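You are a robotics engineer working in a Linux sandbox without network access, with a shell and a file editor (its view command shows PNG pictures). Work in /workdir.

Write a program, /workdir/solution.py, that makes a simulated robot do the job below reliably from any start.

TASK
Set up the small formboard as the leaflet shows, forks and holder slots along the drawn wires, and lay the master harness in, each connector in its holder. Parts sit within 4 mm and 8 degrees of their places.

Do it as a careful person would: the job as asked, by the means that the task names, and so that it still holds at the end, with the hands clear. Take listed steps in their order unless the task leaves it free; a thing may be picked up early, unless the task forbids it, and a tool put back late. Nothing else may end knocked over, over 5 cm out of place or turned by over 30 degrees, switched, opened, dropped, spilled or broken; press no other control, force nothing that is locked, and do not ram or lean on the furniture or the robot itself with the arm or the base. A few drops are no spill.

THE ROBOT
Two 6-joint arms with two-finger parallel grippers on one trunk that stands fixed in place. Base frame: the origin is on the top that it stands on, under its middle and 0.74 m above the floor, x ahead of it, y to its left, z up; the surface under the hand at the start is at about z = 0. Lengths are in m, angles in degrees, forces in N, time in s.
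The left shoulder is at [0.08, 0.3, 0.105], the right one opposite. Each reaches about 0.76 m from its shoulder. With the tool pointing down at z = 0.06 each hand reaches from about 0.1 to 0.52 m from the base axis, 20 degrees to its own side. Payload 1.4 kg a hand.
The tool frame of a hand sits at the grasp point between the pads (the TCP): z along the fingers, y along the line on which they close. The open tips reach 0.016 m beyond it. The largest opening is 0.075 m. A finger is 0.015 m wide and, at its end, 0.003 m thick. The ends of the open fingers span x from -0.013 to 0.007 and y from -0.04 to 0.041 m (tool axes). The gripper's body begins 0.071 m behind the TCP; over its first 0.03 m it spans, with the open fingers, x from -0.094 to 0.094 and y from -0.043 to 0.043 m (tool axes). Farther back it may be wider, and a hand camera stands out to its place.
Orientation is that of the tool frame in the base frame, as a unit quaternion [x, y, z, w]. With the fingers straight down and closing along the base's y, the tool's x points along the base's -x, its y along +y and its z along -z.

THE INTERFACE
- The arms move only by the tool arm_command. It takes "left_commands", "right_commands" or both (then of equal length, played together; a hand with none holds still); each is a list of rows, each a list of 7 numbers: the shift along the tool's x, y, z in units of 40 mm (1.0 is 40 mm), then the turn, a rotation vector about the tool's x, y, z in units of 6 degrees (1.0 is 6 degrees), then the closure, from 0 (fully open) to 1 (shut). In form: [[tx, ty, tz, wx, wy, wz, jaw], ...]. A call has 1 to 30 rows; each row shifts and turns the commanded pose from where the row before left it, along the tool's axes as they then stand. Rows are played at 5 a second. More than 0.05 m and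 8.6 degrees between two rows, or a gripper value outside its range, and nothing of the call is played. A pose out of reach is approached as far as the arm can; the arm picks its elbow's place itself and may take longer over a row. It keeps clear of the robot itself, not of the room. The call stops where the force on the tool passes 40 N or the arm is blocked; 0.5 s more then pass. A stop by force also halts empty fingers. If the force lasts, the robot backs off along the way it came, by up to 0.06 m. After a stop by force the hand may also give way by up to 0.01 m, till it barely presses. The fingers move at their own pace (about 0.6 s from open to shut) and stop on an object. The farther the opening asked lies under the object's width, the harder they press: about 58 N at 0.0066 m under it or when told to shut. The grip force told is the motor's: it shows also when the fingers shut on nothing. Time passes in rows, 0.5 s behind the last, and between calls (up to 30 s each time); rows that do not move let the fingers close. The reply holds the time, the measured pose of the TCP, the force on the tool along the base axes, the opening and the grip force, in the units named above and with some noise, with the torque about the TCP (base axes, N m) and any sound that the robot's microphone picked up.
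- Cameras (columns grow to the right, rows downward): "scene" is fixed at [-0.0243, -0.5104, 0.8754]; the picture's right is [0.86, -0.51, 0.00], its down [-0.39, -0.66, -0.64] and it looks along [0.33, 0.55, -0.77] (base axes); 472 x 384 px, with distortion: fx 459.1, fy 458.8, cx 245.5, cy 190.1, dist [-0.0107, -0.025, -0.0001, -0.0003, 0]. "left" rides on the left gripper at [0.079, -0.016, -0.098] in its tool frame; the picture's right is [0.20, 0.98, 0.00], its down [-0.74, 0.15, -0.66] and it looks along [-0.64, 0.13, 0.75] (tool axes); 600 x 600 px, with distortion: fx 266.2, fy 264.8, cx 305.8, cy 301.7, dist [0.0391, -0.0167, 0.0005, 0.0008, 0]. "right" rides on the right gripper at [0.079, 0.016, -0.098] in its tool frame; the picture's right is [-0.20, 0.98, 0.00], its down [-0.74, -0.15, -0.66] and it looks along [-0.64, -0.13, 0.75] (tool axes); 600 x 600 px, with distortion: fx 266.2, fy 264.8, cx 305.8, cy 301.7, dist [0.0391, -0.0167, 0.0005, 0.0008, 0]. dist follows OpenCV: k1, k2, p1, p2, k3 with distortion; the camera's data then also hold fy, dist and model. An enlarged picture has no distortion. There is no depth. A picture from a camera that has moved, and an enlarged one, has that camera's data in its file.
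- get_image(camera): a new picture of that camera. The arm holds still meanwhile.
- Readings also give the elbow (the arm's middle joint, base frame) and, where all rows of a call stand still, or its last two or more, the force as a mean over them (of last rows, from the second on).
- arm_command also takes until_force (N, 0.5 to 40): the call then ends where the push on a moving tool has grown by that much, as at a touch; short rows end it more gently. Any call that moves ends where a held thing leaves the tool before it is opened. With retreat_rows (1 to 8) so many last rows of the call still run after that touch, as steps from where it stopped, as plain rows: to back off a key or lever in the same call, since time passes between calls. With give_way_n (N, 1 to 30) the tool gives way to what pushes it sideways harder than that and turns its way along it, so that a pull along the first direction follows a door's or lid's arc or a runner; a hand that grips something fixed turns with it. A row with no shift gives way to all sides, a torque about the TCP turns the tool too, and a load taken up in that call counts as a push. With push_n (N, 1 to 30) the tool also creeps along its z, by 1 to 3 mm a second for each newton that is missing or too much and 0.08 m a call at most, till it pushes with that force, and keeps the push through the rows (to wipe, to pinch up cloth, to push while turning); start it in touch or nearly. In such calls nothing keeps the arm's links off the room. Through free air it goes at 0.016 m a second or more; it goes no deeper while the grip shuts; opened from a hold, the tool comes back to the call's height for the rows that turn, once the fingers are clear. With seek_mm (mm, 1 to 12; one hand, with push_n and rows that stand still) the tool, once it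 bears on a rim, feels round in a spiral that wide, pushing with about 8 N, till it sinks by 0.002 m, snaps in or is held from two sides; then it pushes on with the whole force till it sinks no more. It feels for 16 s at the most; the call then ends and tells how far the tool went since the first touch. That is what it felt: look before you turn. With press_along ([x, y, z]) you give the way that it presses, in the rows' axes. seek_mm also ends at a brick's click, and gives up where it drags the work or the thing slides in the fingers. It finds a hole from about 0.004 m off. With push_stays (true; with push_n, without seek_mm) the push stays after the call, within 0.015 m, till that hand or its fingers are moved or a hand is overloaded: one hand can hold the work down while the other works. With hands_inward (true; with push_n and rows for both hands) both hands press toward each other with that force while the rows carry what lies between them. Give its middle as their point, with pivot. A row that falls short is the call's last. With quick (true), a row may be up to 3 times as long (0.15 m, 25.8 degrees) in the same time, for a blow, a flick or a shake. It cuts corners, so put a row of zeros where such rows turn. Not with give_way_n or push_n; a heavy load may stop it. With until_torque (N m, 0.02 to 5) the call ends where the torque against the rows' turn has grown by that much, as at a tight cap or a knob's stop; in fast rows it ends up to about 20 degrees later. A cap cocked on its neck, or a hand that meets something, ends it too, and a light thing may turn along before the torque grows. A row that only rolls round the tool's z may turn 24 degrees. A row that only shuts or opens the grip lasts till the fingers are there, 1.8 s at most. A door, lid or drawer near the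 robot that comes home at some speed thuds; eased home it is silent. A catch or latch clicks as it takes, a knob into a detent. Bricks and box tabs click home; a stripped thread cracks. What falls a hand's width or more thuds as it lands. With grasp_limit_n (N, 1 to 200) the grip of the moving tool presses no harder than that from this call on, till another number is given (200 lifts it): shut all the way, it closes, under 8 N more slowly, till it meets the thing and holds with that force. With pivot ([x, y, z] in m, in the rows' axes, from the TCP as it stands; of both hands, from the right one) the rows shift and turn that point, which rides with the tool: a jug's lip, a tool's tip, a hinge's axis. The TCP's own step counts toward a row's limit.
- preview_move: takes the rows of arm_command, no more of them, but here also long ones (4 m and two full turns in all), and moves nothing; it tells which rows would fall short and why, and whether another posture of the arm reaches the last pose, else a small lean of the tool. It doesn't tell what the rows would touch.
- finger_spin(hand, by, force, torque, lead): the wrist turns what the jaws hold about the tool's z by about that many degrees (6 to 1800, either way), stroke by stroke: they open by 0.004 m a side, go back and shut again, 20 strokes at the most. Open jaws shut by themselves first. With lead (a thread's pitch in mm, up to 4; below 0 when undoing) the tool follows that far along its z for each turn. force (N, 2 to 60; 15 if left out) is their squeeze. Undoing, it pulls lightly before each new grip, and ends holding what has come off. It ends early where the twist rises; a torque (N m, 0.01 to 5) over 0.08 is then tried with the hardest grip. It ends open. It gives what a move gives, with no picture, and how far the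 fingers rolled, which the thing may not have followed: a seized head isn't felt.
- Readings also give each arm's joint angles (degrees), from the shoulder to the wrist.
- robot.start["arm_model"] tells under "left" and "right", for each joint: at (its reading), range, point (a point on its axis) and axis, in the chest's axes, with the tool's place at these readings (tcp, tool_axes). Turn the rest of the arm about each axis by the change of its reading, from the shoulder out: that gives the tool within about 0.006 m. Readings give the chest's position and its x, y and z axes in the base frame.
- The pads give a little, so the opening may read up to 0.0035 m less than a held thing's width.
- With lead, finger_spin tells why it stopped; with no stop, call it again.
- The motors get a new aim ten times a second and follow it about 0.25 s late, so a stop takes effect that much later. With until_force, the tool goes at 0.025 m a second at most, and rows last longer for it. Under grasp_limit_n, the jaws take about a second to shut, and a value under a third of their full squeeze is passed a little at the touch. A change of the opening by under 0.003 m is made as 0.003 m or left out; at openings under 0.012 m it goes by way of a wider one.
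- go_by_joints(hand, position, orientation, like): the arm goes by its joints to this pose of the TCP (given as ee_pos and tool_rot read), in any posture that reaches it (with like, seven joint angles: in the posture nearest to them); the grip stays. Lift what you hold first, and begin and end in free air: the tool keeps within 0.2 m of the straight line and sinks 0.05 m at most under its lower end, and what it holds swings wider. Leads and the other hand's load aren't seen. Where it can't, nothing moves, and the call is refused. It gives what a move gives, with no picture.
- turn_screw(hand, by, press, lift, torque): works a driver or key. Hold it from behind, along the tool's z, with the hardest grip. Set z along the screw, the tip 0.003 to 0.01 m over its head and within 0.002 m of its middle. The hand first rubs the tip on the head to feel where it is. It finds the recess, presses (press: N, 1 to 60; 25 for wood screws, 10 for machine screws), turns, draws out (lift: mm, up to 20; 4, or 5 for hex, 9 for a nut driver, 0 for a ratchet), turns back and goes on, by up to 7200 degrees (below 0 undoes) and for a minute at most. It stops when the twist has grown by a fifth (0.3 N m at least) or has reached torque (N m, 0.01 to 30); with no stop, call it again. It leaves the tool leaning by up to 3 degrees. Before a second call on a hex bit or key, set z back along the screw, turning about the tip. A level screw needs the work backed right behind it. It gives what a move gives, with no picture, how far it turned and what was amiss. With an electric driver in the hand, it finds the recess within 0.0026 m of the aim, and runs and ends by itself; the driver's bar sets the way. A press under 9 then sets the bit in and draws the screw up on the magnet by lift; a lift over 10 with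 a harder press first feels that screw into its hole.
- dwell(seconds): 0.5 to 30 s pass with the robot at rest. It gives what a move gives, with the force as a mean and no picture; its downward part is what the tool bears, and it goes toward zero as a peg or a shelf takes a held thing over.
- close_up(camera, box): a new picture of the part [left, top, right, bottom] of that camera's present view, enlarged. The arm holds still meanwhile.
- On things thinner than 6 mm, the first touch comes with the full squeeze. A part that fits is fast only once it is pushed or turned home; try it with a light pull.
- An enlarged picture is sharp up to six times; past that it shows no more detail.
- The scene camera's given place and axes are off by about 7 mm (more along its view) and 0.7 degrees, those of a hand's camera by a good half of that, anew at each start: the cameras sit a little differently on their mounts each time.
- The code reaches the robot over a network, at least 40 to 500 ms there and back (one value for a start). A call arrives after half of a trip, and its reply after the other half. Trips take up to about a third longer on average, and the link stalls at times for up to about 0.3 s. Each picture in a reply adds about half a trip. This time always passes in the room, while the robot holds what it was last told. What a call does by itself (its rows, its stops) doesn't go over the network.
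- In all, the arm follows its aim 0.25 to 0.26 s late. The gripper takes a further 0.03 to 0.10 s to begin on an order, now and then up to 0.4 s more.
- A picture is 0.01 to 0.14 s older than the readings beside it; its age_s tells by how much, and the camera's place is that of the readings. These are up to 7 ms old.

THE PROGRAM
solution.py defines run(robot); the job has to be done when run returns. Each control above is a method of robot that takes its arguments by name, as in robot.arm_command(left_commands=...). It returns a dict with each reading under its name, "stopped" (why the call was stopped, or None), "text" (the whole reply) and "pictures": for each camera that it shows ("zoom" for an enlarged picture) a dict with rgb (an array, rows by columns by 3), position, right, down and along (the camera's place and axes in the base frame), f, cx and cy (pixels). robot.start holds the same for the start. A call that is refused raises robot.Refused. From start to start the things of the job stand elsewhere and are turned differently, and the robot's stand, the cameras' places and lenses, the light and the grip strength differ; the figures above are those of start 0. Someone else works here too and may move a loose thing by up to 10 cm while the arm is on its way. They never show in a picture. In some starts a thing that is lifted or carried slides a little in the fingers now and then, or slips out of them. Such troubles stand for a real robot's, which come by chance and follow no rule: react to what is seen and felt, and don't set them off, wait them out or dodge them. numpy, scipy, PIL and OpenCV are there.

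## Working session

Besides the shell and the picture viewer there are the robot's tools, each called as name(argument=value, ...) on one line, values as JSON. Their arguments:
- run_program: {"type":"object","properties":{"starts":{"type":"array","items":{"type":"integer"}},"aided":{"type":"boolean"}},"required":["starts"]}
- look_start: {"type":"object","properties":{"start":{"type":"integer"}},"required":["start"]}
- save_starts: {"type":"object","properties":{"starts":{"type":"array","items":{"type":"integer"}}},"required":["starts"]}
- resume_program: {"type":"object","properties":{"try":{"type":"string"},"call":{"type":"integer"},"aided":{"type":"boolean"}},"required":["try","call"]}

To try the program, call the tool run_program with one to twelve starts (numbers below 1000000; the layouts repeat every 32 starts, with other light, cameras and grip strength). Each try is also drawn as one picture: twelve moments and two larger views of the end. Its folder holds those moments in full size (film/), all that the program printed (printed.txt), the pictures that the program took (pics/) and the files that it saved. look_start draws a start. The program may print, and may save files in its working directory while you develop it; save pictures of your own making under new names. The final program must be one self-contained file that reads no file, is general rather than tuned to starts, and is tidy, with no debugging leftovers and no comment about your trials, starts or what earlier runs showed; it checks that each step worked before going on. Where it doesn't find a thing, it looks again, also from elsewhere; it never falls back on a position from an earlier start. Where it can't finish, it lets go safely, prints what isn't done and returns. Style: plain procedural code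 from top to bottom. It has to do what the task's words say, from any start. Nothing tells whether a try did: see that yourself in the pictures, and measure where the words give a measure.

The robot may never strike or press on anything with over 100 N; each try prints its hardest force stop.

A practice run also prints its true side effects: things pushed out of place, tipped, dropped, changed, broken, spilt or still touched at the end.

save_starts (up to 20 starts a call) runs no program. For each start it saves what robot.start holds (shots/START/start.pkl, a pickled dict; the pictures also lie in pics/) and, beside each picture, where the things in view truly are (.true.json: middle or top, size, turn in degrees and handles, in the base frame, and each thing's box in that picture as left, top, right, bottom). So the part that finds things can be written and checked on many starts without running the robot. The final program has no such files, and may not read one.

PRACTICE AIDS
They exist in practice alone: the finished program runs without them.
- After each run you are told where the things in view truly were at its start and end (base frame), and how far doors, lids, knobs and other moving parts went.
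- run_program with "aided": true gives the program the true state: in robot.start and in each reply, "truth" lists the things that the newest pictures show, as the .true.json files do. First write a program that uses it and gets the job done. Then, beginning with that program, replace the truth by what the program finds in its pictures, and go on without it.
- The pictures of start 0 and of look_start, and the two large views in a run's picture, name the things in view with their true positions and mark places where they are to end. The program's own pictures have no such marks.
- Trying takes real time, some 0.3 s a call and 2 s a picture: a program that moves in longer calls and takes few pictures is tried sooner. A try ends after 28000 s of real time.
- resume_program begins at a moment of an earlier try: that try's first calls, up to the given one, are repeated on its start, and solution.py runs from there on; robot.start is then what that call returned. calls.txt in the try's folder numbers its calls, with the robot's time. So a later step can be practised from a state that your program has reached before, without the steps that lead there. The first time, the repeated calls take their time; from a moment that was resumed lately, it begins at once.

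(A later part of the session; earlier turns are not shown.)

```bash
cd /workdir/dev && cat src/09_survey.py src/10_inspect.py
```

```text
# ---------------------------------------------------------------- surveying the table

TABLE_X, TABLE_Y = (-0.04, 0.70), (-0.56, 0.82)
MAP_STEP = 4 * MM
MAP_X, MAP_Y = np.arange(*TABLE_X, MAP_STEP), np.arange(*TABLE_Y, MAP_STEP)


def map_points(height):
    return np.dstack(np.broadcast_arrays(MAP_X[:, None], MAP_Y, height))


def screens(job, picture):
    """The boxes that hide the table in a picture: the robot as it stood, and the leaflet once found."""
    boxes = ROBOT_BOXES + ([] if job.leaflet is None else leaflet_boxes(job))
    for side, arm in job.arms.items():
        boxes = boxes + base_boxes(arm) + arm_boxes(arm, picture.postures[side])[:3 if arm is picture.arm else 5]
    return boxes


def seen_pixels(job, picture, points, obstacles=()):
    """The pixels of points, and which of them the picture shows from near enough and steeply enough."""
    camera = camera_of(picture)
    local = carry(inverse(camera), points)
    pixels = project(picture, local)
    depth = depth_map(picture, screens(job, picture) + list(obstacles)) * ~gripper_mask(picture, 4 * MM)
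    shown = (0.02 < local[..., 2]) & (local[..., 2] < sample(depth, pixels))
    return pixels, shown & (length(local) < 0.55) & (camera[2, 3] - points[..., 2] > 0.45 * length(local))


def survey(job, arm, around=None):
    """Take pictures till the arm's half of the table, or its part around a point, has been seen from three sides."""
    def worth(ways):
        """How much a look along these ways adds to what has been seen of each spot."""
        news = np.min([np.ones(ways.shape[:-1])] + [np.where(shown, length(unit(ways) - way) / 0.35, 1)
                                                    for way, shown in looks], 0)
        return news * ramp(length(ways), 0.47, -0.16) * ramp(unit(ways)[..., 2], 0.55, 0.2)

    def count_in(picture):
        ways, shown = camera_of(picture)[:3, 3] - spots, seen_pixels(job, picture, spots, plate_boxes(job))[1]
        need[:] = np.maximum(need - shown * worth(ways), 0)
        looks.append((unit(ways), shown))

    spots = map_points(0.027)[4::8, 4::8].reshape(-1, 3)
    if around is None:
        spots = spots[(spots[:, 1] > 0) == (arm.side == "left")]
    else:
        spots = spots[length((spots - around)[:, :2]) < 0.17]
    need, looks = np.where((spots[:, 1] > 0.33) & (around is None), 1.5, 3.0), []
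    for picture in job.pictures:
        count_in(picture)
    use_arm(job, arm)
    aims = spots[job.random.permutation(len(spots))[:60]]
    postures = np.vstack([arm.joints] + [viewpoints(job, arm, aim, (0.22, 0.36), 150)[0] for aim in aims])
    postures = postures[job.random.permutation(len(postures))[:500]]
    cameras = tool_of(arm, postures) @ mount_of(arm)
    local, eyes = carry(inverse(cameras), spots), cameras[:, None, :3, 3]
    in_view = (np.abs(local[..., 0]) < local[..., 2]) & (np.abs(local[..., 1] / local[..., 2] + 0.6) < 0.45)
    in_view &= ~sight_blocked(eyes, spots, ROBOT_BOXES + base_boxes(arm) + leaflet_boxes(job) * (job.leaflet is not None))
    for _ in range(14):
        gains = (in_view * np.minimum(worth(eyes - spots), need)).sum(1)
        if gains.max() < 12:
            break
        index = go_to_best(job, arm, postures, -gains / (3 + joint_travel(arm, postures)))
        if index is not None:
            job.pictures.append(take_picture(job, arm))
            count_in(job.pictures[-1])
            need[in_view[index] & ~looks[-1][1]] /= 2


def table_map(job, height):
    """Seen from above: 1 where the pictures show bare table, -1 where they show white or grey."""
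    total, count = 0, 0.5
    for picture in job.pictures:
        pixels, shown = seen_pixels(job, picture, map_points(height))
        signal = colour_signal(picture, "table") - colour_signal(picture, "pale")
        total, count = total + shown * sample(signal, pixels), count + shown
    return (total / count).astype(np.float32)


def map_values(chart, poses, points):
    spots = (carry(poses, np.array(points) * MM)[..., :2] - [MAP_X[0], MAP_Y[0]]) / MAP_STEP
    return np.concatenate([sample(chart, part[..., ::-1]) for part in np.array_split(spots, len(spots) // 20000 + 1)])


def fit_outline(job, shape, pose, freedom, inside):
    """Refine a pose on all wide pictures; None unless they show the shape."""
    views = [edge_view(picture, colour_signal(picture, inside), gripper_mask(picture, 3 * MM),
                       screens(job, picture) + plate_boxes(job)) for picture in job.pictures]
    fit = fit_shape(views, shape, pose, freedom, (8, 5, 3, 2), noise=spread(MM, 0.1 * DEG))
    return fit.pose if fit.match > 0.35 and fit.count > 200 else None


def find_block(job):
    """Look for the grey fixture block; the job can be done without it, if less easily."""
    chart = table_map(job, BLOCK_TOP * MM)
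    on_board = np.abs(carry(inverse(job.board), map_points(0.0))[..., :2]) < np.multiply(BOARD_HALF, MM) + 0.005
    chart[on_board.all(-1)] = 1
    x, y, angle = grid(np.arange(0.15, 0.56, 0.006), np.arange(-0.5, 0.6, 0.006), np.arange(-90, 90, 5) * DEG)
    poses = shift(x, y, BLOCK_TOP * MM) @ turn(Z, angle)
    poses = poses[map_values(chart, poses, [(u, v, 0) for u in (-110, 110) for v in (-60, 60)]).max(1) < 0]
    if len(poses) == 0:
        return
    rim = np.array([(u, v, 0) for u in np.linspace(-1, 1, 9) for v in np.linspace(-1, 1, 9) if max(abs(u), abs(v)) == 1])
    inside, outside = (map_values(chart, poses, rim * (np.add((*BLOCK_HALF, 0), gap))).mean(1) for gap in (-6, 9))
    freedom = spread([6 * MM, 6 * MM, 1e-5], [1e-5, 1e-5, 2 * DEG])
    job.block = fit_outline(job, BLOCK, poses[np.argmax(outside - inside)], freedom, "pale")
    for picture in job.pictures if job.block is not None else []:
        fit = fit_shape([plate_view(picture, screens(job, picture))], BLOCK, job.block, spread(3 * MM, DEG), (4, 3, 2))
        if fit.match > 0.75 and fit.count > 150:
            add_sighting(job, picture, "block", fit)
    calibrate(job)


def find_leaflet(job):
    """Find the foot of the leaflet, which stands behind the board."""
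    chart = table_map(job, 0.003)
    x, y, angle = grid(np.arange(0.15, 0.3, 0.004), np.arange(-0.2, 0.2, 0.005), np.arange(-16, 17, 2) * DEG)
    poses = laid_flat(job.board, 0.0) @ shift(y, x) @ turn(Z, angle)
    half = LEAFLET_WIDTH / 2
    along = np.linspace(8 - half, half - 8, 16)
    inside = map_values(chart, poses, [(u, 8, 0) for u in along]).mean(1)
    outside = map_values(chart, poses, [(u, -6, 0) for u in along]).mean(1)
    beside = map_values(chart, poses, [(u, 8, 0) for u in (-half - 12, half + 12)]).mean(1)
    lean = turn(X, LEAFLET_SLOPE)
    freedom = twist_map(inverse(lean)) @ spread([8 * MM, 6 * MM, 1e-5], [1e-5, 1e-5, 2 * DEG]) @ twist_map(inverse(lean)).T
    face = fit_outline(job, LEAFLET, poses[np.argmax(outside + beside / 3 - inside)] @ lean, freedom, "table")
    job.leaflet = None if face is None else laid_flat(face, 0.0)


def on_plate(points, pose, half, margin=0.0):
    if pose is None:
        return np.zeros(np.shape(points)[:-1], bool)
    return np.all(np.abs(carry(inverse(pose), points)[..., :2]) < np.multiply(half, MM) + margin, -1)


def find_table(job):
    """Mark on the map how far the table reaches."""
    bare = cv2.morphologyEx((table_map(job, 0.0) > 0.5).astype(np.uint8), cv2.MORPH_OPEN, np.ones((5, 5), np.uint8))
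    job.table = np.zeros(bare.shape, np.uint8)
    if bare.any():
        cv2.fillConvexPoly(job.table, cv2.convexHull(cv2.findNonZero(bare)), 1)


def colour_votes(job, kinds, heights):
    """For each kind, height and spot of the map: the share of the pictures that show its colour there."""
    points = np.array([map_points(height) for height in heights], np.float32)
    hits, counts = np.zeros((2, len(kinds)) + points.shape[:-1], np.float32)
    for picture in job.pictures:
        pixels, shown = seen_pixels(job, picture, points, plate_boxes(job))
        to_camera = inverse(camera_of(picture))
        for index, kind in enumerate(kinds):
            known = outline(picture, to_camera @ job.board, mark_pieces(kind), 2)
            if kind in ("white", "harness"):
                known |= grown(depth_map(picture, screens(job, picture)) < 9, 3)
            for thing in job.things:
                if thing.kind in (kind, "harness") or (thing.kind, kind) == ("yellow", "post"):
                    known |= outline(picture, to_camera @ thing.pose, KINDS[thing.kind].shape.pieces, 3)
            counted = shown * sample(np.float32(~known), pixels)
            hits[index] += counted * sample(colour_signal(picture, kind), pixels)
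            counts[index] += counted
    return points, hits / (counts + 0.8) * job.table


def colour_spots(job, kinds):
    """For each kind, the points at which the pictures agree on its colour, the surest first."""
    points, votes = colour_votes(job, kinds, np.array([7, 20, 31, 42, 56]) * MM)
    spots = {}
    for kind, layers in zip(kinds, votes):
        blur = 1.6 if kind in HOLDERS else 0.7
        layers, spots[kind] = np.array([cv2.GaussianBlur(layer, (0, 0), blur) for layer in layers]), []
        while layers.max() > 0.25 and len(spots[kind]) < 14:
            near = length(points - points[np.unravel_index(layers.argmax(), layers.shape)]) < 0.027
            weights = np.maximum(layers[near] - 0.6 * layers.max(), 0)
            spots[kind].append(Record(point=weights @ points[near] / weights.sum(), votes=layers.max()))
            layers[length((points - spots[kind][-1].point)[..., :2]) < 0.025] = 0
            layers[near] = 0
    return spots


def harness_guess(job):
    """The pose of the harness that best covers the black in the pictures, however it may be tilted."""
    heights, points = np.arange(9, 82, 6) * MM, KINDS["harness"].balls[:, :3]
    layers = np.array([cv2.GaussianBlur(layer, (0, 0), 0.8) - cv2.GaussianBlur(layer, (0, 0), 5)
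                       for layer in colour_votes(job, ["harness"], heights)[1][0]])
    chart, rated = layers.max(0), []
    for turned in turn(Z, np.arange(0, 360, 2) * DEG):
        stencil = np.zeros((101, 101), np.float32)
        np.add.at(stencil, tuple(np.round(carry(turned, points)[:, :2].T / MAP_STEP).astype(int) + 50), 1)
        _, score, _, (column, row) = cv2.minMaxLoc(cv2.filter2D(chart, -1, stencil, borderType=cv2.BORDER_CONSTANT))
        rated.append((score, shift(MAP_X[row], MAP_Y[column]) @ turned))
    z, roll, pitch = grid(np.arange(9, 76, 3) * MM, np.arange(-24, 25, 4) * DEG, np.arange(-14, 15, 2) * DEG)
    poses = np.concatenate([flat @ shift(z=z) @ turn(X, roll) @ turn(Y, pitch)
                            for _, flat in sorted(rated, key=lambda pair: -pair[0])[:6]])
    cells = (carry(poses, points) - [MAP_X[0], MAP_Y[0], heights[0]]) / [MAP_STEP, MAP_STEP, heights[1] - heights[0]]
    return poses[map_coordinates(layers, np.moveaxis(cells[..., [2, 0, 1]] + [0.01, 0, 0], -1, 0), order=1).sum(1).argmax()]


# ---------------------------------------------------------------- looking at a part

SEATED = 3.5 * MM


def look_closely(job, arm, point, earlier, obstacles, size=0.09):
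    """An enlarged picture of a point from a clear line of sight that differs from the earlier ones."""
    postures, ways = viewpoints(job, arm, point, (0.14, 0.36))
    ring = point + 0.012 * np.array([(1, 0, 0), (-1, 0, 0), (0, 1, 0), (0, -1, 0), (0, 0, 0.5)])
    hidden = sight_blocked((point + ways)[:, None], ring, obstacles).mean(1)
    costs = 6 * hidden + 8 * length(ways) + 3 * np.abs(unit(ways)[:, 2] - 0.85) + 0.35 * joint_travel(arm, postures)
    for picture in earlier:
        costs += 5 * np.maximum(0.8 - length(unit(ways) - unit(camera_of(picture)[:3, 3] - point)), 0)
    return None if go_to_best(job, arm, postures, costs) is None else take_picture(job, arm, point, size)


def part_view(job, picture, kind, point, others=()):
    """A picture made ready for fitting a part near a point, with a coarse chart of where its colour is."""
    signal, to_camera = colour_signal(picture, kind), inverse(camera_of(picture))
    alike = outline(picture, to_camera @ job.board, mark_pieces(kind), 2)
    for thing in others:
        if thing.kind == kind:
            alike |= outline(picture, to_camera @ thing.pose, KINDS[kind].shape.body, 2)
    if kind == "white":
        alike |= depth_map(picture, leaflet_boxes(job)) < 9
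    obstacles = screens(job, picture) + plate_boxes(job) + thing_boxes(others)
    fingers = finger_boxes(tool_of(picture.arm, picture.joints), picture.opening)
    view = edge_view(picture, signal, False, obstacles + fingers, alike, 0.02 if kind == "white" else 0.07)
    depth, dark = carry_point(to_camera, point)[2], (balanced(picture).max(2) < 40) & (signal < 0.5)
    hidden = alike | dark | gripper_mask(picture, 2 * MM, False) | (depth_map(picture, obstacles) < depth - 0.012)
    view.shrink = depth / picture.f / (1.2 * MM)
    view.chart = cv2.resize(np.where(hidden, 0, 2 * signal - 1).astype(np.float32), None,
                            fx=view.shrink, fy=view.shrink, interpolation=cv2.INTER_AREA)
    return view


def mark_pieces(kind):
    """The marks on the board that could be taken for a part of this kind."""
    if kind == "harness":
        return [tube_piece(*tube) * [1, 1, 0] for tube in TUBES]
    alike = ("post", "yellow") if kind in ("post", "yellow") else (kind,)
    halves = {"fork": (9, 14), "post": (11, 11)}
    return [carry(shift(x * MM, y * MM) @ turn(Z, angle * DEG), loft((0, -u, u, -v, v)))
            for name, x, y, angle in PLACES if name in alike for u, v in [halves.get(name, (22, 20))]]


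def chart_overlap(view, kind, poses, slack):
    """For each pose, the most colour that its silhouette covers when slid a little, and the pixel of its middle."""
    to_camera = inverse(view.camera) @ poses
    middles = project(view, carry_point(to_camera, KINDS[kind].middle))
    anchor = np.round((middles[0] + 0.5) * view.shrink - 0.5)
    pieces = [((project(view, carry(to_camera, piece)) + 0.5) * view.shrink - 0.5 - anchor + 32) * 8
              for piece in KINDS[kind].blob]
    patch = cv2.warpAffine(view.chart, np.column_stack([np.eye(2), 32 + slack - anchor]), (65 + 2 * slack,) * 2)
    scores, slides = [], []
    for index in range(len(poses)):
        mask = np.zeros((65, 65), np.float32)
        for piece in pieces:
            cv2.fillConvexPoly(mask, cv2.convexHull(piece[index].round().astype(np.int32)), 1, shift=3)
        _, score, _, slide = cv2.minMaxLoc(cv2.matchTemplate(patch, mask, cv2.TM_CCORR))
        scores.append(score)
        slides.append(slide)
    return np.array(scores), middles + (np.array(slides) - slack) / view.shrink


def part_guesses(views, kind, point, count):
    """Poses of a part near a point whose silhouettes best cover its colour in all views."""
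    turns, middle = KINDS[kind].turns, KINDS[kind].middle
    poses = shift(*point) @ turns @ shift(*-middle)
    normal, pull, scores, lines = np.tile(0.02 * np.eye(3), (len(poses), 1, 1)), 0.02 * point, 0, []
    for view in views:
        score, pixels = chart_overlap(view, kind, poses, 14)
        ways = unit(pixel_rays(view, pixels) @ view.camera[:3, :3].T)
        across = np.eye(3) - ways[:, :, None] * ways[:, None]
        normal, pull, scores = normal + across, pull + across @ view.camera[:3, 3], scores + score
        lines.append((across, view.camera[:3, 3]))
    middles = np.linalg.solve(normal, pull[..., None])[..., 0]
    for across, eye in lines:
        scores = scores - 12 * length(np.einsum("nij,nj->ni", across, middles - eye)) / MM
    poses = shift(*middles.T) @ turns @ shift(*-middle)
    upright = turns[:, 2, 2] > 0.99
    chosen = []
    for index in np.argsort(-scores - 0.06 * upright * scores.max()):
        if len(chosen) < count and all(pose_gap(poses[index], poses[other])[1] > 24 * DEG for other in chosen):
            chosen.append(index)
    spins = {1: (0, 180), 2: (0,), 4: (0, 30, 60)}[KINDS[kind].symmetry]
    return [poses[index] @ turn(Z, spin * DEG) for index in chosen for spin in spins]


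def fit_part(views, kind, guess, covariance, reaches):
    """Fit a part and rate the fit: by the edges that it explains and by the colour that it covers."""
    fit = fit_shape(views, KINDS[kind].shape, guess, covariance, reaches, noise=spread(0.7 * MM, 0.15 * DEG))
    fit.cover = sum(chart_overlap(sight.view, kind, sight.pose[None], 1)[0][0] for sight in fit.sights)
    fit.score = fit.cover + 2 * fit.count * fit.match
    return fit


def find_part(views, kind, point):
    """The best fit of a part near a point, however it may stand or lie."""
    guesses = part_guesses(views, kind, point, 3 if kind == "post" else 10)
    fits = [fit_part(views, kind, guess, spread(4 * MM, 15 * DEG), (20, 14, 9, 6)) for guess in guesses]
    fits = sorted(fits, key=lambda fit: -fit.score)[:4]
    guesses = [fit.pose for fit in fits] + [fits[0].pose @ turn(Z, spin * DEG) for spin in (90, 180, 270) if kind in HOLDERS]
    fits = [fit_part(views, kind, guess, spread(4 * MM, 15 * DEG), (14, 9, 6, 4, 3, 2)) for guess in guesses]
    return max(fits, key=lambda fit: fit.score)


def middle_of(thing):
    return carry_point(thing.pose, KINDS[thing.kind].middle)


def holes(job):
    """The holes in which a part may wait: each as its plate and its pose on that plate."""
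    return ([("block", shift(x * MM, y * MM)) for x, y in BLOCK_HOLES if job.block is not None]
            + [("board", shift(x * MM, y * MM)) for x, y in SPARE_HOLES])


def at_rest(job, kind, pose):
    """A measured pose, set right by what is known of resting: upright in a hole, or touching the table."""
    tilt = np.arccos(np.clip(pose[2, 2], -1, 1))
    for plate, hole in holes(job) + [("board", shift(x * MM, y * MM)) for _, x, y, _ in PLACES]:
        seat = getattr(job, plate) @ hole
        if tilt < 5 * DEG and length(seat[:3, 3] - pose[:3, 3]) < 4 * MM:
            return seat @ turn(Z, np.round(heading(inverse(seat) @ pose) / (90 * DEG)) * 90 * DEG)
    if tilt < 4 * DEG and pose[2, 3] < (PEG_LENGTH + 6) * MM:
        return laid_flat(pose, PEG_LENGTH * MM)
    lowest = carry(pose, np.vstack(KINDS[kind].shape.pieces))[:, 2].min()
    return shift(z=-lowest) @ pose if lowest < 3 * MM else pose


def is_convincing(fit, kind):
    return fit.match > 0.5 and fit.cover > len(fit.sights) * {"fork": 170, "post": 110}.get(kind, 300)


def nearest_arms(job, point):
    return sorted(job.arms.values(), key=lambda arm: length(point - ARM_BASE[arm.side][:3, 3]))


def inspect(job, kind, point, arms=None):
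    """Look at a point from several sides; return the part of this kind that is there, or None."""
    pictures, fit = [], None
    for arm in arms or nearest_arms(job, point):
        use_arm(job, arm)
        for _ in range(3):
            picture = look_closely(job, arm, point, pictures, plate_boxes(job) + thing_boxes(job.things))
            if picture is None:
                break
            pictures.append(picture)
            views = [part_view(job, picture, kind, point, job.things) for picture in pictures]
            if all((view.chart > 0).sum() < 40 for view in views):
                return None
            if len(views) > 1:
                fit = find_part(views, kind, point)
                if is_convincing(fit, kind) and fit.match > 0.6:
                    break
        if fit is not None:
            break
    if fit is None or not is_convincing(fit, kind):
        return None
    thing = Record(kind=kind, pose=at_rest(job, kind, fit.pose), moves=0)
    if all(length(middle_of(thing) - middle_of(other)) > 0.011 for other in job.things if other.kind != "harness"):
        job.things.append(thing)
        return thing
    return None


def harness_view(job, picture, others):
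    """A picture made ready for fitting the harness: its tubes are black, and its connectors have edges."""
    drawn = outline(picture, inverse(camera_of(picture)) @ job.board, mark_pieces("harness"), 1)
    obstacles = screens(job, picture) + plate_boxes(job) + thing_boxes(others)
    return edge_view(picture, colour_signal(picture, "harness"), gripper_mask(picture, 2 * MM, False), obstacles, drawn)


def farthest_off(kind, pose, seat):
    """How far any bit of a thing at this pose is from where it would be in its seat."""
    balls = KINDS[kind].balls[:, :3]
    return length(carry(pose, balls) - carry(seat, balls)).max()


def find_harness(job):
    """Find the harness in the wide pictures: on the table, in its place, or lying across something."""
    views = [harness_view(job, picture, job.things) for picture in job.pictures]
    fit = fit_shape(views, KINDS["harness"].shape, harness_guess(job), spread(4 * MM, 2 * DEG), (8, 6, 4, 3, 2),
                    noise=spread(MM, 0.1 * DEG))
    note(job, "harness", round(fit.match, 2), round(fit.count), mmdeg(fit.pose))  # DEV
    if fit.match > 0.3 and fit.count > 150:
        seats = [job.board @ shift(z=HARNESS_ON_BOARD), laid_flat(fit.pose, HARNESS_ON_TABLE)]
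        pose = next((seat for seat in seats if farthest_off("harness", fit.pose, seat) < SEATED), fit.pose)
        job.things.append(Record(kind="harness", pose=pose, moves=0))


def missing_kinds(job):
    """The kinds of all things that haven't been found, once for each."""
    missing = [place[0] for place in PLACES] + ["harness"]
    for thing in job.things + [arm.load for arm in job.arms.values() if arm.load is not None]:
        missing.remove(thing.kind)
    return missing


def find_missing(job):
    """Inspect the spots at which the wide pictures show the colour of something that is missing."""
    if "harness" in missing_kinds(job):
        find_harness(job)
    for group in (HOLDERS + ["fork"], ["post"]):
        kinds = [kind for kind in group if kind in missing_kinds(job)]
        spots = colour_spots(job, kinds) if kinds else {}
        for _ in range(4):
            missing = missing_kinds(job)
            batch = [(kind, spots[kind].pop(0).point) for kind in kinds for _ in range(missing.count(kind)) if spots[kind]]
            for kind, point in sorted(batch, key=lambda spot: np.arctan2(spot[1][1], spot[1][0] + 0.2)):
                if all(length(point - middle_of(thing)) > 0.015 for thing in job.things):
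                    inspect(job, kind, point)
```

```bash
cd /workdir/dev && cat src/11_plan.py
```

```text
# ---------------------------------------------------------------- planning a move

LIFTS = np.array([0, 10, 22, 38, 55, 72]) * MM
LEAST_GAP, LEAST_CLEARANCE, LEAST_ROOM = 3.5 * MM, 1.2 * MM, -2 * DEG
EXTRA_MOVE, UNKNOWN_WAY_ON = 2.5, 12.0


def way_up(tools):
    """The poses through which the tool leaves a grasp: straight up, and then backward too."""
    ways = np.repeat(tools[..., None, :, :], len(LIFTS), -3)
    ways[..., 2, 3] += LIFTS
    ways[..., :2, 3] -= 0.7 * np.maximum(LIFTS - 0.038, 0)[:, None] * ways[..., :2, 2]
    return ways


def stance_clearance(arm, tools, widths, gap, obstacles):
    """How clear the arm stays at each grasp and on its way there, and the room left in its joints."""
    joints = joints_for(arm, way_up(tools))
    room = joint_room(joints).min(1)
    clearance = np.where(room > LEAST_ROOM, 0.03, -1.0)
    for step, opened in [(0, 1), (0, 0), (1, 0)] + [(step, 1) for step in range(1, len(LIFTS))]:
        alive = np.flatnonzero(clearance > -2 * MM)
        for part in np.array_split(alive, len(alive) // 400 + 1) if len(alive) else []:
            clearance[part] = np.minimum(clearance[part], arm_clearance(
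                arm, joints[part, step], obstacles, widths[part] + 2 * gap * opened))
    return clearance, room


def stance_costs(arm, poses, holds, obstacles):
    """What it costs to stand at each of a thing's poses with each hold; infinite where that can't be."""
    tools = (poses[:, None] @ holds.poses).reshape(-1, 4, 4)
    widths, costs = np.tile(holds.widths, len(poses)), np.full(len(tools), np.inf)
    likely = (tools[:, 2, 2] < -0.3) & (np.abs(tools[:, 2, 1]) < 0.85)
    likely[likely] = joint_room(joints_for(arm, tools[likely])) > LEAST_ROOM
    if likely.any():
        clearance, room = stance_clearance(arm, tools[likely], widths[likely], LEAST_GAP, obstacles)
        costs[likely] = np.where(clearance < LEAST_CLEARANCE, np.inf, 2.5 * np.maximum(1 - clearance / 0.008, 0) ** 2
                                 + 3 * np.maximum(1 - room / (8 * DEG), 0) ** 2 + 2 * np.abs(tools[likely, 2, 1]))
        for setback in arm.setbacks:
            distance, angle = pose_gap(setback, tools[likely])
            costs[likely] += 5 * np.exp(-(distance / 0.02) ** 2 - (angle / (25 * DEG)) ** 2)
    return costs.reshape(len(poses), len(holds.poses))


def some_of(holds, chosen):
    return Record(poses=holds.poses[chosen], widths=holds.widths[chosen], costs=holds.costs[chosen])


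def holds_at(arm, pose, holds, obstacles):
    """Those of the holds that an arm can take on a thing at this pose, with that cost added."""
    costs = holds.costs + stance_costs(arm, pose[None], holds, obstacles)[0]
    return some_of(Record(poses=holds.poses, widths=holds.widths, costs=costs), np.isfinite(costs))


def varied(holds, count):
    """A few of the holds: cheap ones that differ from each other."""
    costs, chosen = holds.costs.copy(), []
    while len(chosen) < min(count, len(costs)):
        chosen.append(costs.argmin())
        distance, angle = pose_gap(holds.poses[chosen[-1]], holds.poses)
        costs += 3 * np.exp(-(distance / 0.007) ** 2 - (angle / (16 * DEG)) ** 2)
        costs[chosen[-1]] = np.inf
    return some_of(holds, np.array(chosen, int))


def hole_stops(plate, hole, count, cost=0.0):
    """The ways in which a thing can sit in a hole. A stop is a pose on a plate, or on the table."""
    return [Record(plate=plate, pose=hole @ turn(Z, 2 * np.pi * index / count), cost=cost) for index in range(count)]


def place_stops(place):
    kind, x, y, angle = place
    pose = shift(x * MM, y * MM, HARNESS_ON_BOARD * (kind == "harness")) @ turn(Z, angle * DEG)
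    return hole_stops("board", pose, KINDS[kind].symmetry)


def stop_poses(job, stops):
    return np.array([stop.pose if stop.plate is None else getattr(job, stop.plate) @ stop.pose for stop in stops])


def sits_at(job, thing, place):
    return place[0] == thing.kind and any(np.allclose(thing.pose, pose, atol=MM) for pose in stop_poses(job, place_stops(place)))


def empty_places(job, places):
    return [place for place in places if not any(sits_at(job, thing, place) for thing in job.things)]


def loose_things(job):
    return [thing for thing in job.things if not any(sits_at(job, thing, place) for place in PLACES + [HARNESS_PLACE])]


def has_room(kind, poses, obstacles, margin):
    """Whether a thing at each pose would keep this far from the obstacles."""
    balls = KINDS[kind].balls
    return box_clearance(carry(poses, balls[:, :3]), balls[:, 3], obstacles) > margin


def on_table(job, kind, poses):
    inland = cv2.erode(job.table, np.ones((15, 15), np.uint8), borderValue=0).astype(np.float32)
    return map_values(inland, poses, KINDS[kind].balls[::6, :3] / MM).min(1) > 0.5


def floor_obstacles(job, thing):
    bases = [obstacle for arm in job.arms.values() for obstacle in base_boxes(arm)]
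    return ROBOT_BOXES + bases + leaflet_boxes(job) + plate_boxes(job) + thing_boxes(others_than(job, thing))


def waiting_stops(job, thing):
    """Where a thing can wait to be grasped anew: a part in a free hole, the harness on the table."""
    if thing.kind == "harness":
        x, y, angle = grid(np.arange(0.2, 0.46, 0.06), np.arange(-0.4, 0.7, 0.05), np.arange(0, 360, 20) * DEG)
        poses = shift(x, y, HARNESS_ON_TABLE) @ turn(Z, angle)
        poses = poses[on_table(job, "harness", poses) & has_room("harness", poses, floor_obstacles(job, thing), 0.02)]
        return [Record(plate=None, pose=pose, cost=2 * length(pose[:3, 3] - thing.pose[:3, 3])) for pose in poses]
    stops = [stop for plate, hole in holes(job) for stop in hole_stops(plate, hole, 4, 1.0 * (plate == "board"))]
    poses = stop_poses(job, stops)
    free = has_room(thing.kind, poses, thing_boxes(others_than(job, thing)), 0.012)
    return [stop for stop, pose, fits in zip(stops, poses, free) if fits and length(pose[:3, 3] - thing.pose[:3, 3]) > 0.01]


def lying_stops(job, thing, spins):
    """Free spots on the table where a part could lie, best with its peg pointing away from an arm."""
    corners, stops = np.vstack(KINDS[thing.kind].shape.pieces), []
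    runway = np.array([(x, y, 0.0) for x in (0.02, -0.02, -0.06, -0.1, -0.14) for y in (-0.015, 0.015)])
    bearing, reach = grid(np.arange(-100, 101, 8) * DEG, np.arange(0.2, 0.56, 0.04))
    for arm, swing in itertools.product(job.arms.values(), np.arange(-120, 121, 30) * DEG):
        spots = shift(*ARM_BASE[arm.side][:2, 3]) @ turn(Z, bearing) @ shift(reach) @ turn(Z, swing)
        clearance = box_clearance(carry(spots, runway), np.full(len(runway), 0.012), floor_obstacles(job, thing))
        costs = 100 * (0.03 - clearance) + 2 * length(spots[:, :3, 3] - thing.pose[:3, 3]) + 2 * abs(swing)
        costs[(clearance < 0.005) | ~on_table(job, thing.kind, spots)] = np.inf
        for _ in range(min(6, np.isfinite(costs).sum())):
            index = costs.argmin()
            for pose in spots[index] @ turn(Y, -90 * DEG) @ turn(Z, spins) @ shift(*-KINDS[thing.kind].middle):
                stops.append(Record(plate=None, pose=shift(z=-carry(pose, corners)[:, 2].min()) @ pose, cost=costs[index]))
            costs[length(spots[:, :3, 3] - spots[index, :3, 3]) < 0.07] = np.inf
    return [stop for stop in stops if np.isfinite(stop.cost)]


def cheapest_move(job, thing, options, stops, onward=0.0):
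    """The cheapest of the options (an arm and its holds) that takes a thing to one of the stops, or None."""
    best = None
    for arm, holds in options if stops else []:
        costs = holds.costs + stance_costs(arm, stop_poses(job, stops), holds, obstacles_for(job, arm, thing))
        costs = costs + np.reshape(onward + np.array([stop.cost for stop in stops]), (-1, 1))
        if costs.size and costs.min() < (np.inf if best is None else best.cost):
            stop, hold = np.unravel_index(costs.argmin(), costs.shape)
            best = Record(thing=thing, arm=arm, grasp=holds.poses[hold], width=holds.widths[hold], stop=stops[stop],
                          cost=costs.min())
    return best


def pick_options(job, thing):
    return [(arm, holds_at(arm, thing.pose, KINDS[thing.kind].grasps, obstacles_for(job, arm, thing)))
            for arm in job.arms.values()]


def least_cost(options):
    return min(holds.costs.min(initial=np.inf) for _, holds in options)


def move_by_waiting_stop(job, thing, options, places):
    """The best move to a stop from which the thing can go on to the first of the places."""
    stops = waiting_stops(job, thing)
    onward = np.full(len(stops), UNKNOWN_WAY_ON)
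    for arm in job.arms.values() if stops and places else []:
        obstacles = obstacles_for(job, arm, thing)
        for goal in stop_poses(job, place_stops(places[0])[:1 if thing.kind == "post" else 2]):
            holds = varied(holds_at(arm, goal, KINDS[thing.kind].grasps, obstacles), 10)
            costs = holds.costs + stance_costs(arm, stop_poses(job, stops), holds, obstacles)
            onward = np.minimum(onward, costs.min(1, initial=np.inf))
    options = [(arm, varied(holds, 30)) for arm, holds in options]
    return cheapest_move(job, thing, options, stops, onward + EXTRA_MOVE * (1 + thing.moves))


def move_by_lying_stop(job, thing, options):
    """The best move that lays a part down, if possible where it can be grasped so as to stand it up."""
    options = [(arm, varied(holds, 12)) for arm, holds in options]
    spins = {round(np.arctan2(pose[0, 1], pose[1, 1]) / DEG) % 180 for _, holds in options for pose in holds.poses}
    stops = lying_stops(job, thing, np.array([spin + flip for spin in spins for flip in (0, 180)]) * DEG)
    grasps, onward = KINDS[thing.kind].grasps, np.full(len(stops), UNKNOWN_WAY_ON)
    steep = some_of(grasps, np.abs(grasps.poses[:, 2, 2] + np.cos(40 * DEG)) < 0.01)
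    for arm in job.arms.values():
        obstacles = obstacles_for(job, arm, thing)
        for index, stop in enumerate(stops):
            holds = varied(some_of(steep, np.abs((stop.pose @ steep.poses)[:, 2, 1]) < 0.1), 10)
            onward[index] = holds_at(arm, stop.pose, holds, obstacles).costs.min(initial=onward[index])
    return cheapest_move(job, thing, options, stops, onward + UNKNOWN_WAY_ON + EXTRA_MOVE * (1 + thing.moves))


def plan_move(job, thing, options, places):
    """The next move for a thing: straight to one of the places if that is good enough, else to a stop."""
    if not np.isfinite(least_cost(options)):
        return None
    loose = thing_boxes([other for other in loose_things(job) if other is not thing])
    places = [place for place in places
              if place[0] == thing.kind and has_room(thing.kind, stop_poses(job, place_stops(place)), loose, MM).all()]
    moves = [cheapest_move(job, thing, options, [stop for place in places for stop in place_stops(place)])]
    if moves[0] is None or moves[0].cost > least_cost(options) + 1.5 + EXTRA_MOVE * (1 + thing.moves):
        moves.append(move_by_waiting_stop(job, thing, options, places))
    if not any(moves) and thing.kind != "harness":
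        moves.append(move_by_lying_stop(job, thing, options))
    return min(filter(None, moves), key=lambda move: move.cost, default=None)


def next_move(job, places):
    """The next move toward filling the places: first what has strayed onto the board, last what is in the way."""
    loose = loose_things(job)
    wanted = [thing for thing in loose if thing.kind in [place[0] for place in places]]
    waiting = [getattr(job, plate) @ hole for plate, hole in holes(job)]
    strays = [thing for thing in loose if on_plate(middle_of(thing)[None], job.board, BOARD_HALF)[0]
              and min(length(hole[:3, 3] - thing.pose[:3, 3]) for hole in waiting) > 4 * MM]
    neighbours = [thing for thing in loose if thing.moves == 0
                  and any(0 < length(middle_of(thing) - middle_of(other)) < 0.11 for other in wanted + strays)]
    for things in (strays, [thing for thing in wanted if thing.moves], wanted, neighbours):
        for thing, options in sorted([(thing, pick_options(job, thing)) for thing in things], key=lambda pair: least_cost(pair[1])):
            move = plan_move(job, thing, options, places)
            if move is not None:
                return move
    return None
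```

```bash
cd /workdir/dev && cat src/12_handle.py src/19_main.py; cat rec.py tails/t2.py build.py
```

```text
# ---------------------------------------------------------------- measuring at the work

def in_axes_of(pose, covariance):
    """A covariance that is given along the outer axes, in the axes of this pose."""
    turned = np.kron(np.eye(2), pose[:3, :3])
    return turned.T @ covariance @ turned


def fit_from_here(job, arm, thing, guesses, covariance, reaches=(20, 14, 9, 6, 4, 3, 2)):
    """Take a picture of a thing and fit it from each guess, the likeliest first; return the best fit, if it is good."""
    others, middle = others_than(job, thing), carry_point(guesses[0], KINDS[thing.kind].middle)
    if thing.kind == "harness":
        picture = take_picture(job, arm)
        view = harness_view(job, picture, others)
        fits = [fit_shape([view], KINDS["harness"].shape, guess, in_axes_of(guess, covariance), reaches[1:]) for guess in guesses]
        scores = [fit.count for fit in fits]
    else:
        picture = take_picture(job, arm, middle - 0.006 * guesses[0][:3, 2], 0.09)
        view = part_view(job, picture, thing.kind, middle, others)
        fits = [fit_part([view], thing.kind, guess, in_axes_of(guess, covariance), reaches) for guess in guesses]
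        scores = [fit.score for fit in fits]
    scores[0] += 0.08 * abs(scores[0])
    fit = fits[np.argmax(scores)]
    keep(job, "fit", picture=picture, thing=thing, pose=fit.pose, guesses=guesses, covariance=covariance)  # DEV
    note(job, "    fit", " ".join(f"{f.match:.2f}" for f in fits[:6]), "|", round(fit.match, 2), round(fit.count), round(getattr(fit, "cover", 0)), mmdeg(inverse(guesses[0]) @ fit.pose))  # DEV
    return fit if fit.match > 0.35 and fit.count > 30 else None


def measure_load(job, arm):
    """Find how a thing lies in the fingers; return whether the picture shows it there."""
    thing, tool = arm.load, tool_of(arm)
    known, eye = tool @ thing.in_hand, (tool @ mount_of(arm))[:3, 3]
    sight = unit(known[:3, 3] - eye)
    slides = [(0, 0, 0)] + [(x * MM, z * MM, angle * DEG) for x, z, angle in
                            [(0, 7, 0), (6, 3, 0), (-6, 3, 0), (0, 3, 12), (0, 3, -12)]]
    spins = (0, -30, 30) if thing.kind == "post" and abs(sight @ known[:3, 2]) < 0.9 else (0,)
    guesses = [tool @ shift(x, 0, z) @ turn(Y, angle) @ thing.in_hand @ turn(Z, spin * DEG) for x, z, angle in slides for spin in spins]
    play_in_hand = spread([3 * MM, 1.2 * MM, 3 * MM], [0.08 * DEG, 6 * DEG, 0.08 * DEG] if thing.kind != "harness" else 4 * DEG)
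    covariance = in_axes_of(inverse(tool), play_in_hand)
    covariance[3:, 3:] += (len(spins) > 1) * (20 * DEG) ** 2 * np.outer(known[:3, 2], known[:3, 2])
    fit = fit_from_here(job, arm, thing, guesses, covariance)
    if fit is None:
        return False
    known = tool_of(arm) @ thing.in_hand
    moved = carry_point(fit.pose, KINDS[thing.kind].middle) - carry_point(known, KINDS[thing.kind].middle)
    has_slid = (length(np.cross(moved, sight)) > 2.5 * MM or length(moved) > 5 * MM
                or length(np.cross(fit.pose[:3, 2], known[:3, 2])) > 5 * DEG)
    doubtful_depth = 0.0 if has_slid or thing.kind == "harness" else 0.5 * (moved @ sight)
    note(job, "    in hand: across", round(length(np.cross(moved, sight)) / MM, 1), "along", round(moved @ sight / MM, 1), "slid" * bool(has_slid))  # DEV
    thing.in_hand = inverse(tool_of(arm)) @ shift(*-doubtful_depth * sight) @ fit.pose
    return True


def measure_seat(job, arm, stop):
    """Where a stop is, as this arm sees its plate from here; None if the plate isn't there."""
    if stop.plate is None:
        return stop.pose
    picture, pose = take_picture(job, arm), getattr(job, stop.plate)
    view = plate_view(picture, screens(job, picture) + thing_boxes(job.things))
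    fit = fit_shape([view], BOARD if stop.plate == "board" else BLOCK, pose, spread(2 * MM, 0.5 * DEG), (8, 6, 4, 3, 2, 2))
    keep(job, "plate", picture=picture, plate=stop.plate, pose=fit.pose)  # DEV
    note(job, "    plate", round(fit.match, 2), round(fit.count), mmdeg(inverse(pose @ stop.pose) @ fit.pose @ stop.pose))  # DEV
    return fit.pose @ stop.pose if fit.match > 0.5 and fit.count > 40 else None


# ---------------------------------------------------------------- taking a thing up

GAPS = np.array([8 * MM, 5.5 * MM, LEAST_GAP])
STILL = [np.zeros(6)]


def lose(job, thing, pose):
    """Give up what is known of a thing, but for the pose near which to look for it."""
    note(job, "  LOST", thing.kind, np.round(pose[:3, 3], 3))  # DEV
    thing.pose, job.things = pose, others_than(job, thing)
    job.lost.append(thing)


def set_back(arm, tool, why):
    note(JOB[0], "  SETBACK", why)  # DEV
    arm.setbacks.append(tool)
    return False


def widest_gap(job, arm, thing, tool, width):
    """The widest gap beside a thing with which the fingers keep clear at a grasp, and how clear."""
    obstacles = obstacles_for(job, arm, thing)
    clearance = np.array([stance_clearance(arm, tool[None], np.array([width]), gap, obstacles)[0][0] for gap in GAPS])
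    best = np.argmax(np.minimum(clearance, GAPS / 2))
    return GAPS[best], clearance[best]


def is_holding(job, arm):
    """Whether the load is still between the fingers; one that has left them is given up as lost."""
    if arm.load is not None and job.reply[arm.side + "_width"] < max(arm.opening - 8 * MM, 2.5 * MM):
        lose(job, arm.load, tool_of(arm) @ arm.load.in_hand)
        arm.load = None
    return arm.load is not None


def rise(job, arm, way):
    """Lift the hand along its way up from wherever on it it is: gently at first."""
    ahead = [pose for pose in way if pose[2, 3] > tool_of(arm)[2, 3] + 2 * MM]
    for poses, speed in ((ahead[:-3], 0.18), (ahead[-3:], 0.4)):
        if poses:
            follow(job, arm, poses, speed)


def take_up(job, move):
    """Look at a thing from above, grasp it and lift it; return whether it is in the hand."""
    arm, thing = move.arm, move.thing
    way = way_up(thing.pose @ move.grasp)
    above = joints_for(arm, way[-1])
    is_roomy = arm_clearance(arm, above[None], obstacles_for(job, arm), FULL_OPENING)[0] > TRAVEL_MARGIN
    if not use_arm(job, arm):
        return False
    arm.opening = FULL_OPENING if is_roomy else move.width + 2 * LEAST_GAP
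    if not travel(job, arm, above):
        return set_back(arm, way[0], "no way")
    fit = fit_from_here(job, arm, thing, [thing.pose], spread([3 * MM, 3 * MM, 0.8 * MM], [1.5 * DEG, 1.5 * DEG, 4 * DEG]))
    if fit is None:
        lose(job, thing, thing.pose)
        return set_back(arm, way[0], "not seen")
    thing.pose, way = fit.pose, way_up(fit.pose @ move.grasp)
    gap, clearance = widest_gap(job, arm, thing, way[0], move.width)
    note(job, "  gap", gap, round(clearance * 1000, 1))  # DEV
    if clearance < 0:
        return set_back(arm, way[0], "no gap")
    set_opening(job, arm, move.width + 2 * gap)
    stopped = follow(job, arm, way[-2:1:-1], 0.3) or settle(job, arm, way[2]) > 4 * MM
    note(job, "  above", state(job, arm, way[2]))  # DEV
    if stopped or follow(job, arm, way[:1], 0.15) or settle(job, arm, way[0]) > 4 * MM:
        note(job, "  blocked", state(job, arm, way[0]))  # DEV
        rise(job, arm, way)
        lose(job, thing, thing.pose)
        return set_back(arm, way[0], "blocked")
    note(job, "  down", state(job, arm, way[0]))  # DEV
    job.things, arm.load, thing.in_hand = others_than(job, thing), thing, inverse(move.grasp)
    set_opening(job, arm, move.width)
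    note(job, "  shut", state(job, arm, way[0]))  # DEV
    rise(job, arm, way)
    note(job, "  lifted", state(job, arm, way[-1]))  # DEV
    return is_holding(job, arm) or set_back(arm, way[0], "not held")


# ---------------------------------------------------------------- putting a thing down

def press_down(job, arm, goal, **options):
    """Press the load down lightly; return how far the tool stays above its goal."""
    play(job, arm, STILL * 6, push_n=9.0, press_along=(-tool_of(arm)[2, :3]).tolist(), **options)
    note(job, "  pressed", options, state(job, arm, goal))  # DEV
    return tool_of(arm)[2, 3] - goal[2, 3]


def let_go(job, arm):
    """Take the weight of the arm off the load, open the fingers and lift the hand away."""
    way = way_up(tool_of(arm))
    gap, _ = widest_gap(job, arm, arm.load, way[0], arm.opening)
    bearing = np.clip(job.reply[arm.side + "_force"][2] / 3, 0, 5) * MM
    play(job, arm, [np.append(way[0][2, :3] * bearing, np.zeros(3))] + STILL)
    note(job, "  eased", state(job, arm, way[0]))  # DEV
    arm.load = None
    set_opening(job, arm, max(arm.opening, job.reply[arm.side + "_width"]) + 2 * gap)
    note(job, "  opened", gap, state(job, arm, way[0]))  # DEV
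    rise(job, arm, way)


def is_seated(job, arm, thing, stop):
    """Look whether a thing sits all the way down at a stop, and the right way round."""
    seat = measure_seat(job, arm, stop)
    if seat is None:
        return False
    guesses = [shift(z=height * MM) @ seat for height in range(0, 15, 2)]
    guesses += [seat @ turn(Z, spin * DEG) for spin in range(90, 360 // KINDS[thing.kind].symmetry, 90)]
    fit = fit_from_here(job, arm, thing, guesses, spread([0.5 * MM, 0.5 * MM, MM], DEG), (9, 6, 4, 3, 2))
    note(job, "    seated within", fit and round(farthest_off(thing.kind, fit.pose, seat) / MM, 1))  # DEV
    return fit is not None and farthest_off(thing.kind, fit.pose, seat) < SEATED


def lower_into(job, arm, stop):
    """From above a stop, measure the load and its seat and bring the two together; return whether it went in."""
    thing = arm.load
    entry = 0.0 if stop.plate is None else 27 * MM if thing.kind == "harness" else PEG_LENGTH * MM
    way = way_up(stop_poses(job, [stop])[0] @ inverse(thing.in_hand))
    waypoints = [pose for pose in way[::-1] if way[0][2, 3] + entry + 16 * MM < pose[2, 3] < tool_of(arm)[2, 3] - 5 * MM]
    if follow(job, arm, waypoints + [shift(z=entry + 14 * MM) @ way[0]]) or not is_holding(job, arm):
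        return False
    seat = measure_seat(job, arm, stop)
    if seat is None or not measure_load(job, arm):
        return False
    goal = seat @ inverse(thing.in_hand)
    if widest_gap(job, arm, thing, goal, arm.opening)[1] < -MM or follow(job, arm, [shift(z=entry + 4 * MM) @ goal], 0.2):
        return False
    settle(job, arm, shift(z=entry + 4 * MM) @ goal, 0.5 * MM)
    note(job, "  entry", state(job, arm, shift(z=entry + 4 * MM) @ goal))  # DEV
    follow(job, arm, [shift(z=-1.5 * MM) @ goal], 0.05, until_force=10.0)
    note(job, "  lowered", state(job, arm, goal))  # DEV
    if not is_holding(job, arm) or stop.plate is None:
        return is_holding(job, arm)
    return press_down(job, arm, goal) < 7 * MM or press_down(job, arm, goal, seek_mm=5.0) < 7 * MM


def put_down(job, arm, stop):
    """Take the load to a stop, leave it there and look at it; return whether the hand is free."""
    thing, seat = arm.load, stop_poses(job, [stop])[0]
    way = way_up(seat @ inverse(thing.in_hand))
    arrived = travel(job, arm, joints_for(arm, way[-1]))
    if not (arrived and is_holding(job, arm) and any(arm.load is not None and lower_into(job, arm, stop) for _ in range(2))):
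        if arrived:
            rise(job, arm, way_up(seat @ inverse(thing.in_hand)))
        return not is_holding(job, arm) or set_back(arm, way[0], "not put")
    let_go(job, arm)
    thing.pose, thing.moves = seat, thing.moves + 1
    if stop.plate is not None and is_seated(job, arm, thing, stop):
        job.things.append(thing)
    else:
        lose(job, thing, seat)
    return True


def put_back(job, arm, tool):
    """Lower the load to where the tool took it, till it touches, and let go of it."""
    thing, way = arm.load, way_up(tool)
    if travel(job, arm, joints_for(arm, way[-1])) and is_holding(job, arm):
        follow(job, arm, way[-2::-1], 0.12, until_force=8.0)
        pose = tool_of(arm) @ thing.in_hand
        let_go(job, arm)
        lose(job, thing, pose)


def make_move(job, move, places):
    """Take a thing up and bring it on, choosing its stop anew by how it has come to lie in the fingers."""
    arm, thing = move.arm, move.thing
    note(job, describe(job, move))  # DEV
    if not take_up(job, move):
        return
    for _ in range(4):
        if not measure_load(job, arm):
            break
        hold = Record(poses=inverse(thing.in_hand)[None], widths=np.array([move.width]), costs=np.zeros(1))
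        onward = plan_move(job, thing, [(arm, hold)], places)
        note(job, " ", onward and describe(job, onward))  # DEV
        if onward is None:
            break
        if put_down(job, arm, onward.stop):
            return
    set_back(arm, thing.pose @ move.grasp, "put back")
    put_back(job, arm, thing.pose @ move.grasp)


# ---------------------------------------------------------------- the job

JOB = [None]  # DEV


def new_job(robot):
    return Record(robot=robot, reply=robot.start, arms={side: new_arm(robot.start, side) for side in SIDES},
                  random=np.random.default_rng(0), board=None, block=None, leaflet=None, table=None,
                  things=[], lost=[], sightings=[], pictures=[])


def find_fixtures(job):
    if job.block is None:
        find_block(job)
    if job.leaflet is None:
        find_leaflet(job)


def look_around(job):
    """Calibrate the arms and find everything on the table; return whether the board was found."""
    if not all(calibrate_arm(job, arm) for arm in job.arms.values()):
        return False
    find_fixtures(job)
    for side in SIDES[::-1]:
        survey(job, job.arms[side])
    find_fixtures(job)
    find_table(job)
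    find_missing(job)
    return True


def look_again(job):
    """Look for what is missing: where it was last seen, then around there, then on the whole table."""
    lost, job.lost = job.lost, []
    for thing in lost:
        found = None if thing.kind == "harness" else inspect(job, thing.kind, middle_of(thing))
        if found is not None:
            found.moves = thing.moves
    for around in [middle_of(thing) for thing in lost] + [None, None]:
        if missing_kinds(job):
            note(job, "SEARCH", missing_kinds(job), around)  # DEV
            job.pictures = []
            for arm in job.arms.values() if around is None else nearest_arms(job, around):
                survey(job, arm, around)
            find_missing(job)


def fill(job, places):
    """Do one step of the leaflet; return whether each of its places has its part."""
    for _ in range(10 + 5 * len(places)):
        if any(arm.load is not None for arm in job.arms.values()):
            return False
        if missing_kinds(job):
            look_again(job)
        move = None if missing_kinds(job) else next_move(job, empty_places(job, places)) if empty_places(job, places) else None
        if move is None:
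            break
        make_move(job, move, empty_places(job, places))
    return not empty_places(job, places)


def run(robot):
    job = new_job(robot)
    JOB[0] = job  # DEV
    if not look_around(job):
        print("Nothing is done: the board wasn't found.")
        return
    say(job, "missing", missing_kinds(job), time.process_time())  # DEV
    save_job(job, "job.pkl")  # DEV
    for places in STEPS + [[HARNESS_PLACE]]:
        if not fill(job, places):
            break
    for arm in job.arms.values():
        park(job, arm)
    undone = [place[0] for place in empty_places(job, PLACES + [HARNESS_PLACE])]
    print("Not in place: " + ", ".join(undone) if undone else "The formboard is set up and the harness is laid in.")
# ---- dev only: recording and replay
import pickle, os, time, sys, json, glob, traceback
class Recorder:
    def __init__(self, robot):
        self.robot=robot; self.start=robot.start; self.Refused=robot.Refused; self.n=0; self.truth=robot.start.get('truth')
        self.alltruth=list(self.truth or []); self.f=open('rec.pkl','wb'); pickle.dump(dict(robot.start),self.f); self.t=0; self.cpu=time.process_time()
    def __getattr__(self,name):
        def call(**k):
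            self.n+=1
            try: r=getattr(self.robot,name)(**k)
            except self.Refused as e:
                pickle.dump((name,k,str(e)),self.f); self.f.flush(); raise
            light=dict(r); self.t=r.get('t',self.t)
            if r.get('truth') is not None: self.truth=r['truth']; self.alltruth+=r['truth']
            light['pictures']={c:{**p,'rgb':None} for c,p in r.get('pictures',{}).items()}
            pickle.dump((name,k,light),self.f); self.f.flush()
            return r
        return call
class EndOfLog(BaseException): pass
class Replay:
    class Refused(Exception): pass
    def __init__(self,folder,strict=False,stop=None):
        self.folder=folder; self.log=[]; self.n=0; self.t=0; self.strict=strict; self.stop=stop; self.drift=False
        with open(folder+'/rec.pkl','rb') as f:
            self.start=pickle.load(f)
            while True:
                try: self.log.append(pickle.load(f))
                except Exception: break
        self.truth=self.start.get('truth')
    def reply(self,n):
        r=self.log[n-1][2]
        if isinstance(r,str): raise self.Refused(r)
        r=dict(r); r['pictures']={c:{**p,'rgb':cv2.imread(f'{self.folder}/pics/{n:03d}_{c}.png')[...,::-1].copy()} for c,p in r['pictures'].items()}
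        return r
    def __getattr__(self,name):
        def call(**k):
            if self.n>=len(self.log) or self.n==self.stop: raise EndOfLog()
            self.n+=1; nm,kk,r=self.log[self.n-1]
            if nm!=name or set(kk)!=set(k): print('replay diverged at',self.n,nm,name); raise EndOfLog()
            if kk!=k and not self.drift: self.drift=True; print('replay: arguments differ from call',self.n)
            r=self.reply(self.n); self.t=r.get('t',self.t)
            if r.get('truth') is not None: self.truth=r['truth']
            return r
        return call
def save_job(job,name):
    robot=job.robot; job.robot=None; pickle.dump(job,open(name,'wb')); job.robot=robot
def say(job,*a):
    print(f'[{job.robot.n} {job.robot.t:.0f}s]',*a,flush=True)
def mmdeg(T):
    t=to_twist(T); return np.r_[t[:3]*1000,t[3:]/DEG].round(1).tolist()
def note(job,*a):
    """to log.txt only"""
    line=' '.join(map(str,(f'[{getattr(job.robot,"n",0)} {getattr(job.robot,"t",0):.0f}s]',)+a))
    if isinstance(job.robot,Recorder): open('log.txt','a').write(line+'\n')
    else: print(line)
def keep(job,name,**k):
    """save light data of one vision step for offline work"""
    if isinstance(job.robot,Recorder):
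        robot,pics=job.robot,job.pictures; job.robot=None; job.pictures=[]
        os.makedirs('k',exist_ok=True); pickle.dump(Record(job=job,**k),open(f'k/{robot.n:04d}_{name}.pkl','wb')); job.robot,job.pictures=robot,pics
def describe(job,m):
    T=m.thing.pose@m.grasp; S=stop_poses(job,[m.stop])[0]; U=S@m.grasp
    tl=lambda T:round(np.degrees(np.arccos(np.clip(-T[2,2],-1,1)))*(-1 if T[2,0]>0 else 1))
    return f"{m.thing.kind} {np.round(m.thing.pose[:3,3],3)} t{np.degrees(np.arccos(m.thing.pose[2,2].clip(-1,1))):.0f} {m.arm.side[0]} w{m.width*1000:.0f} tool {tl(T)}>{tl(U)} -> {m.stop.plate} {np.round(m.stop.pose[:2,3]*1000).astype(int)} {heading(m.stop.pose)/DEG:.0f} c{m.cost:.1f}"
def state(job,arm,goal):
    d=tool_of(arm)[:3,3]-goal[:3,3]; r=job.reply
    extra=[l for l in r['text'].splitlines() if not l.startswith(('t:','left_','right_','chest','left joints allow','right joints allow','stops so far'))]
    return f"off {np.round(d*1000,1)} ang {pose_gap(tool_of(arm),goal)[1]/DEG:.1f} F {r[arm.side+'_force']} w {r[arm.side+'_width']} {extra or ''}"
_run=run
def run(robot):
    try: _run(Recorder(robot))
    except Exception: traceback.print_exc(file=sys.stdout)
    job=JOB[0]; log=open('log.txt').read() if os.path.exists('log.txt') else ''
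    say(job,'end cpu',round(time.process_time()),{k:log.count(k) for k in ('LOST','SETBACK','SEARCH','slid','seek_mm')})
"""build.py [tail]  -> solution.py (with dev tail if given); always writes dev/sol.py. Lines ending in '# DEV' are dropped for final."""
import glob,sys
src=''.join(open(f).read() for f in sorted(glob.glob('/workdir/dev/src/*.py')))
open('/workdir/dev/sol.py','w').write(src)
if len(sys.argv)>1:
    if sys.argv[1]!='final':
        src+='\n\n'+open('/workdir/dev/rec.py').read()+'\n\n'+open('/workdir/dev/tails/'+sys.argv[1]+'.py').read()
    else:
        src=''.join(l for l in src.splitlines(True) if not l.rstrip().endswith('# DEV'))
    open('/workdir/solution.py','w').write(src)
```

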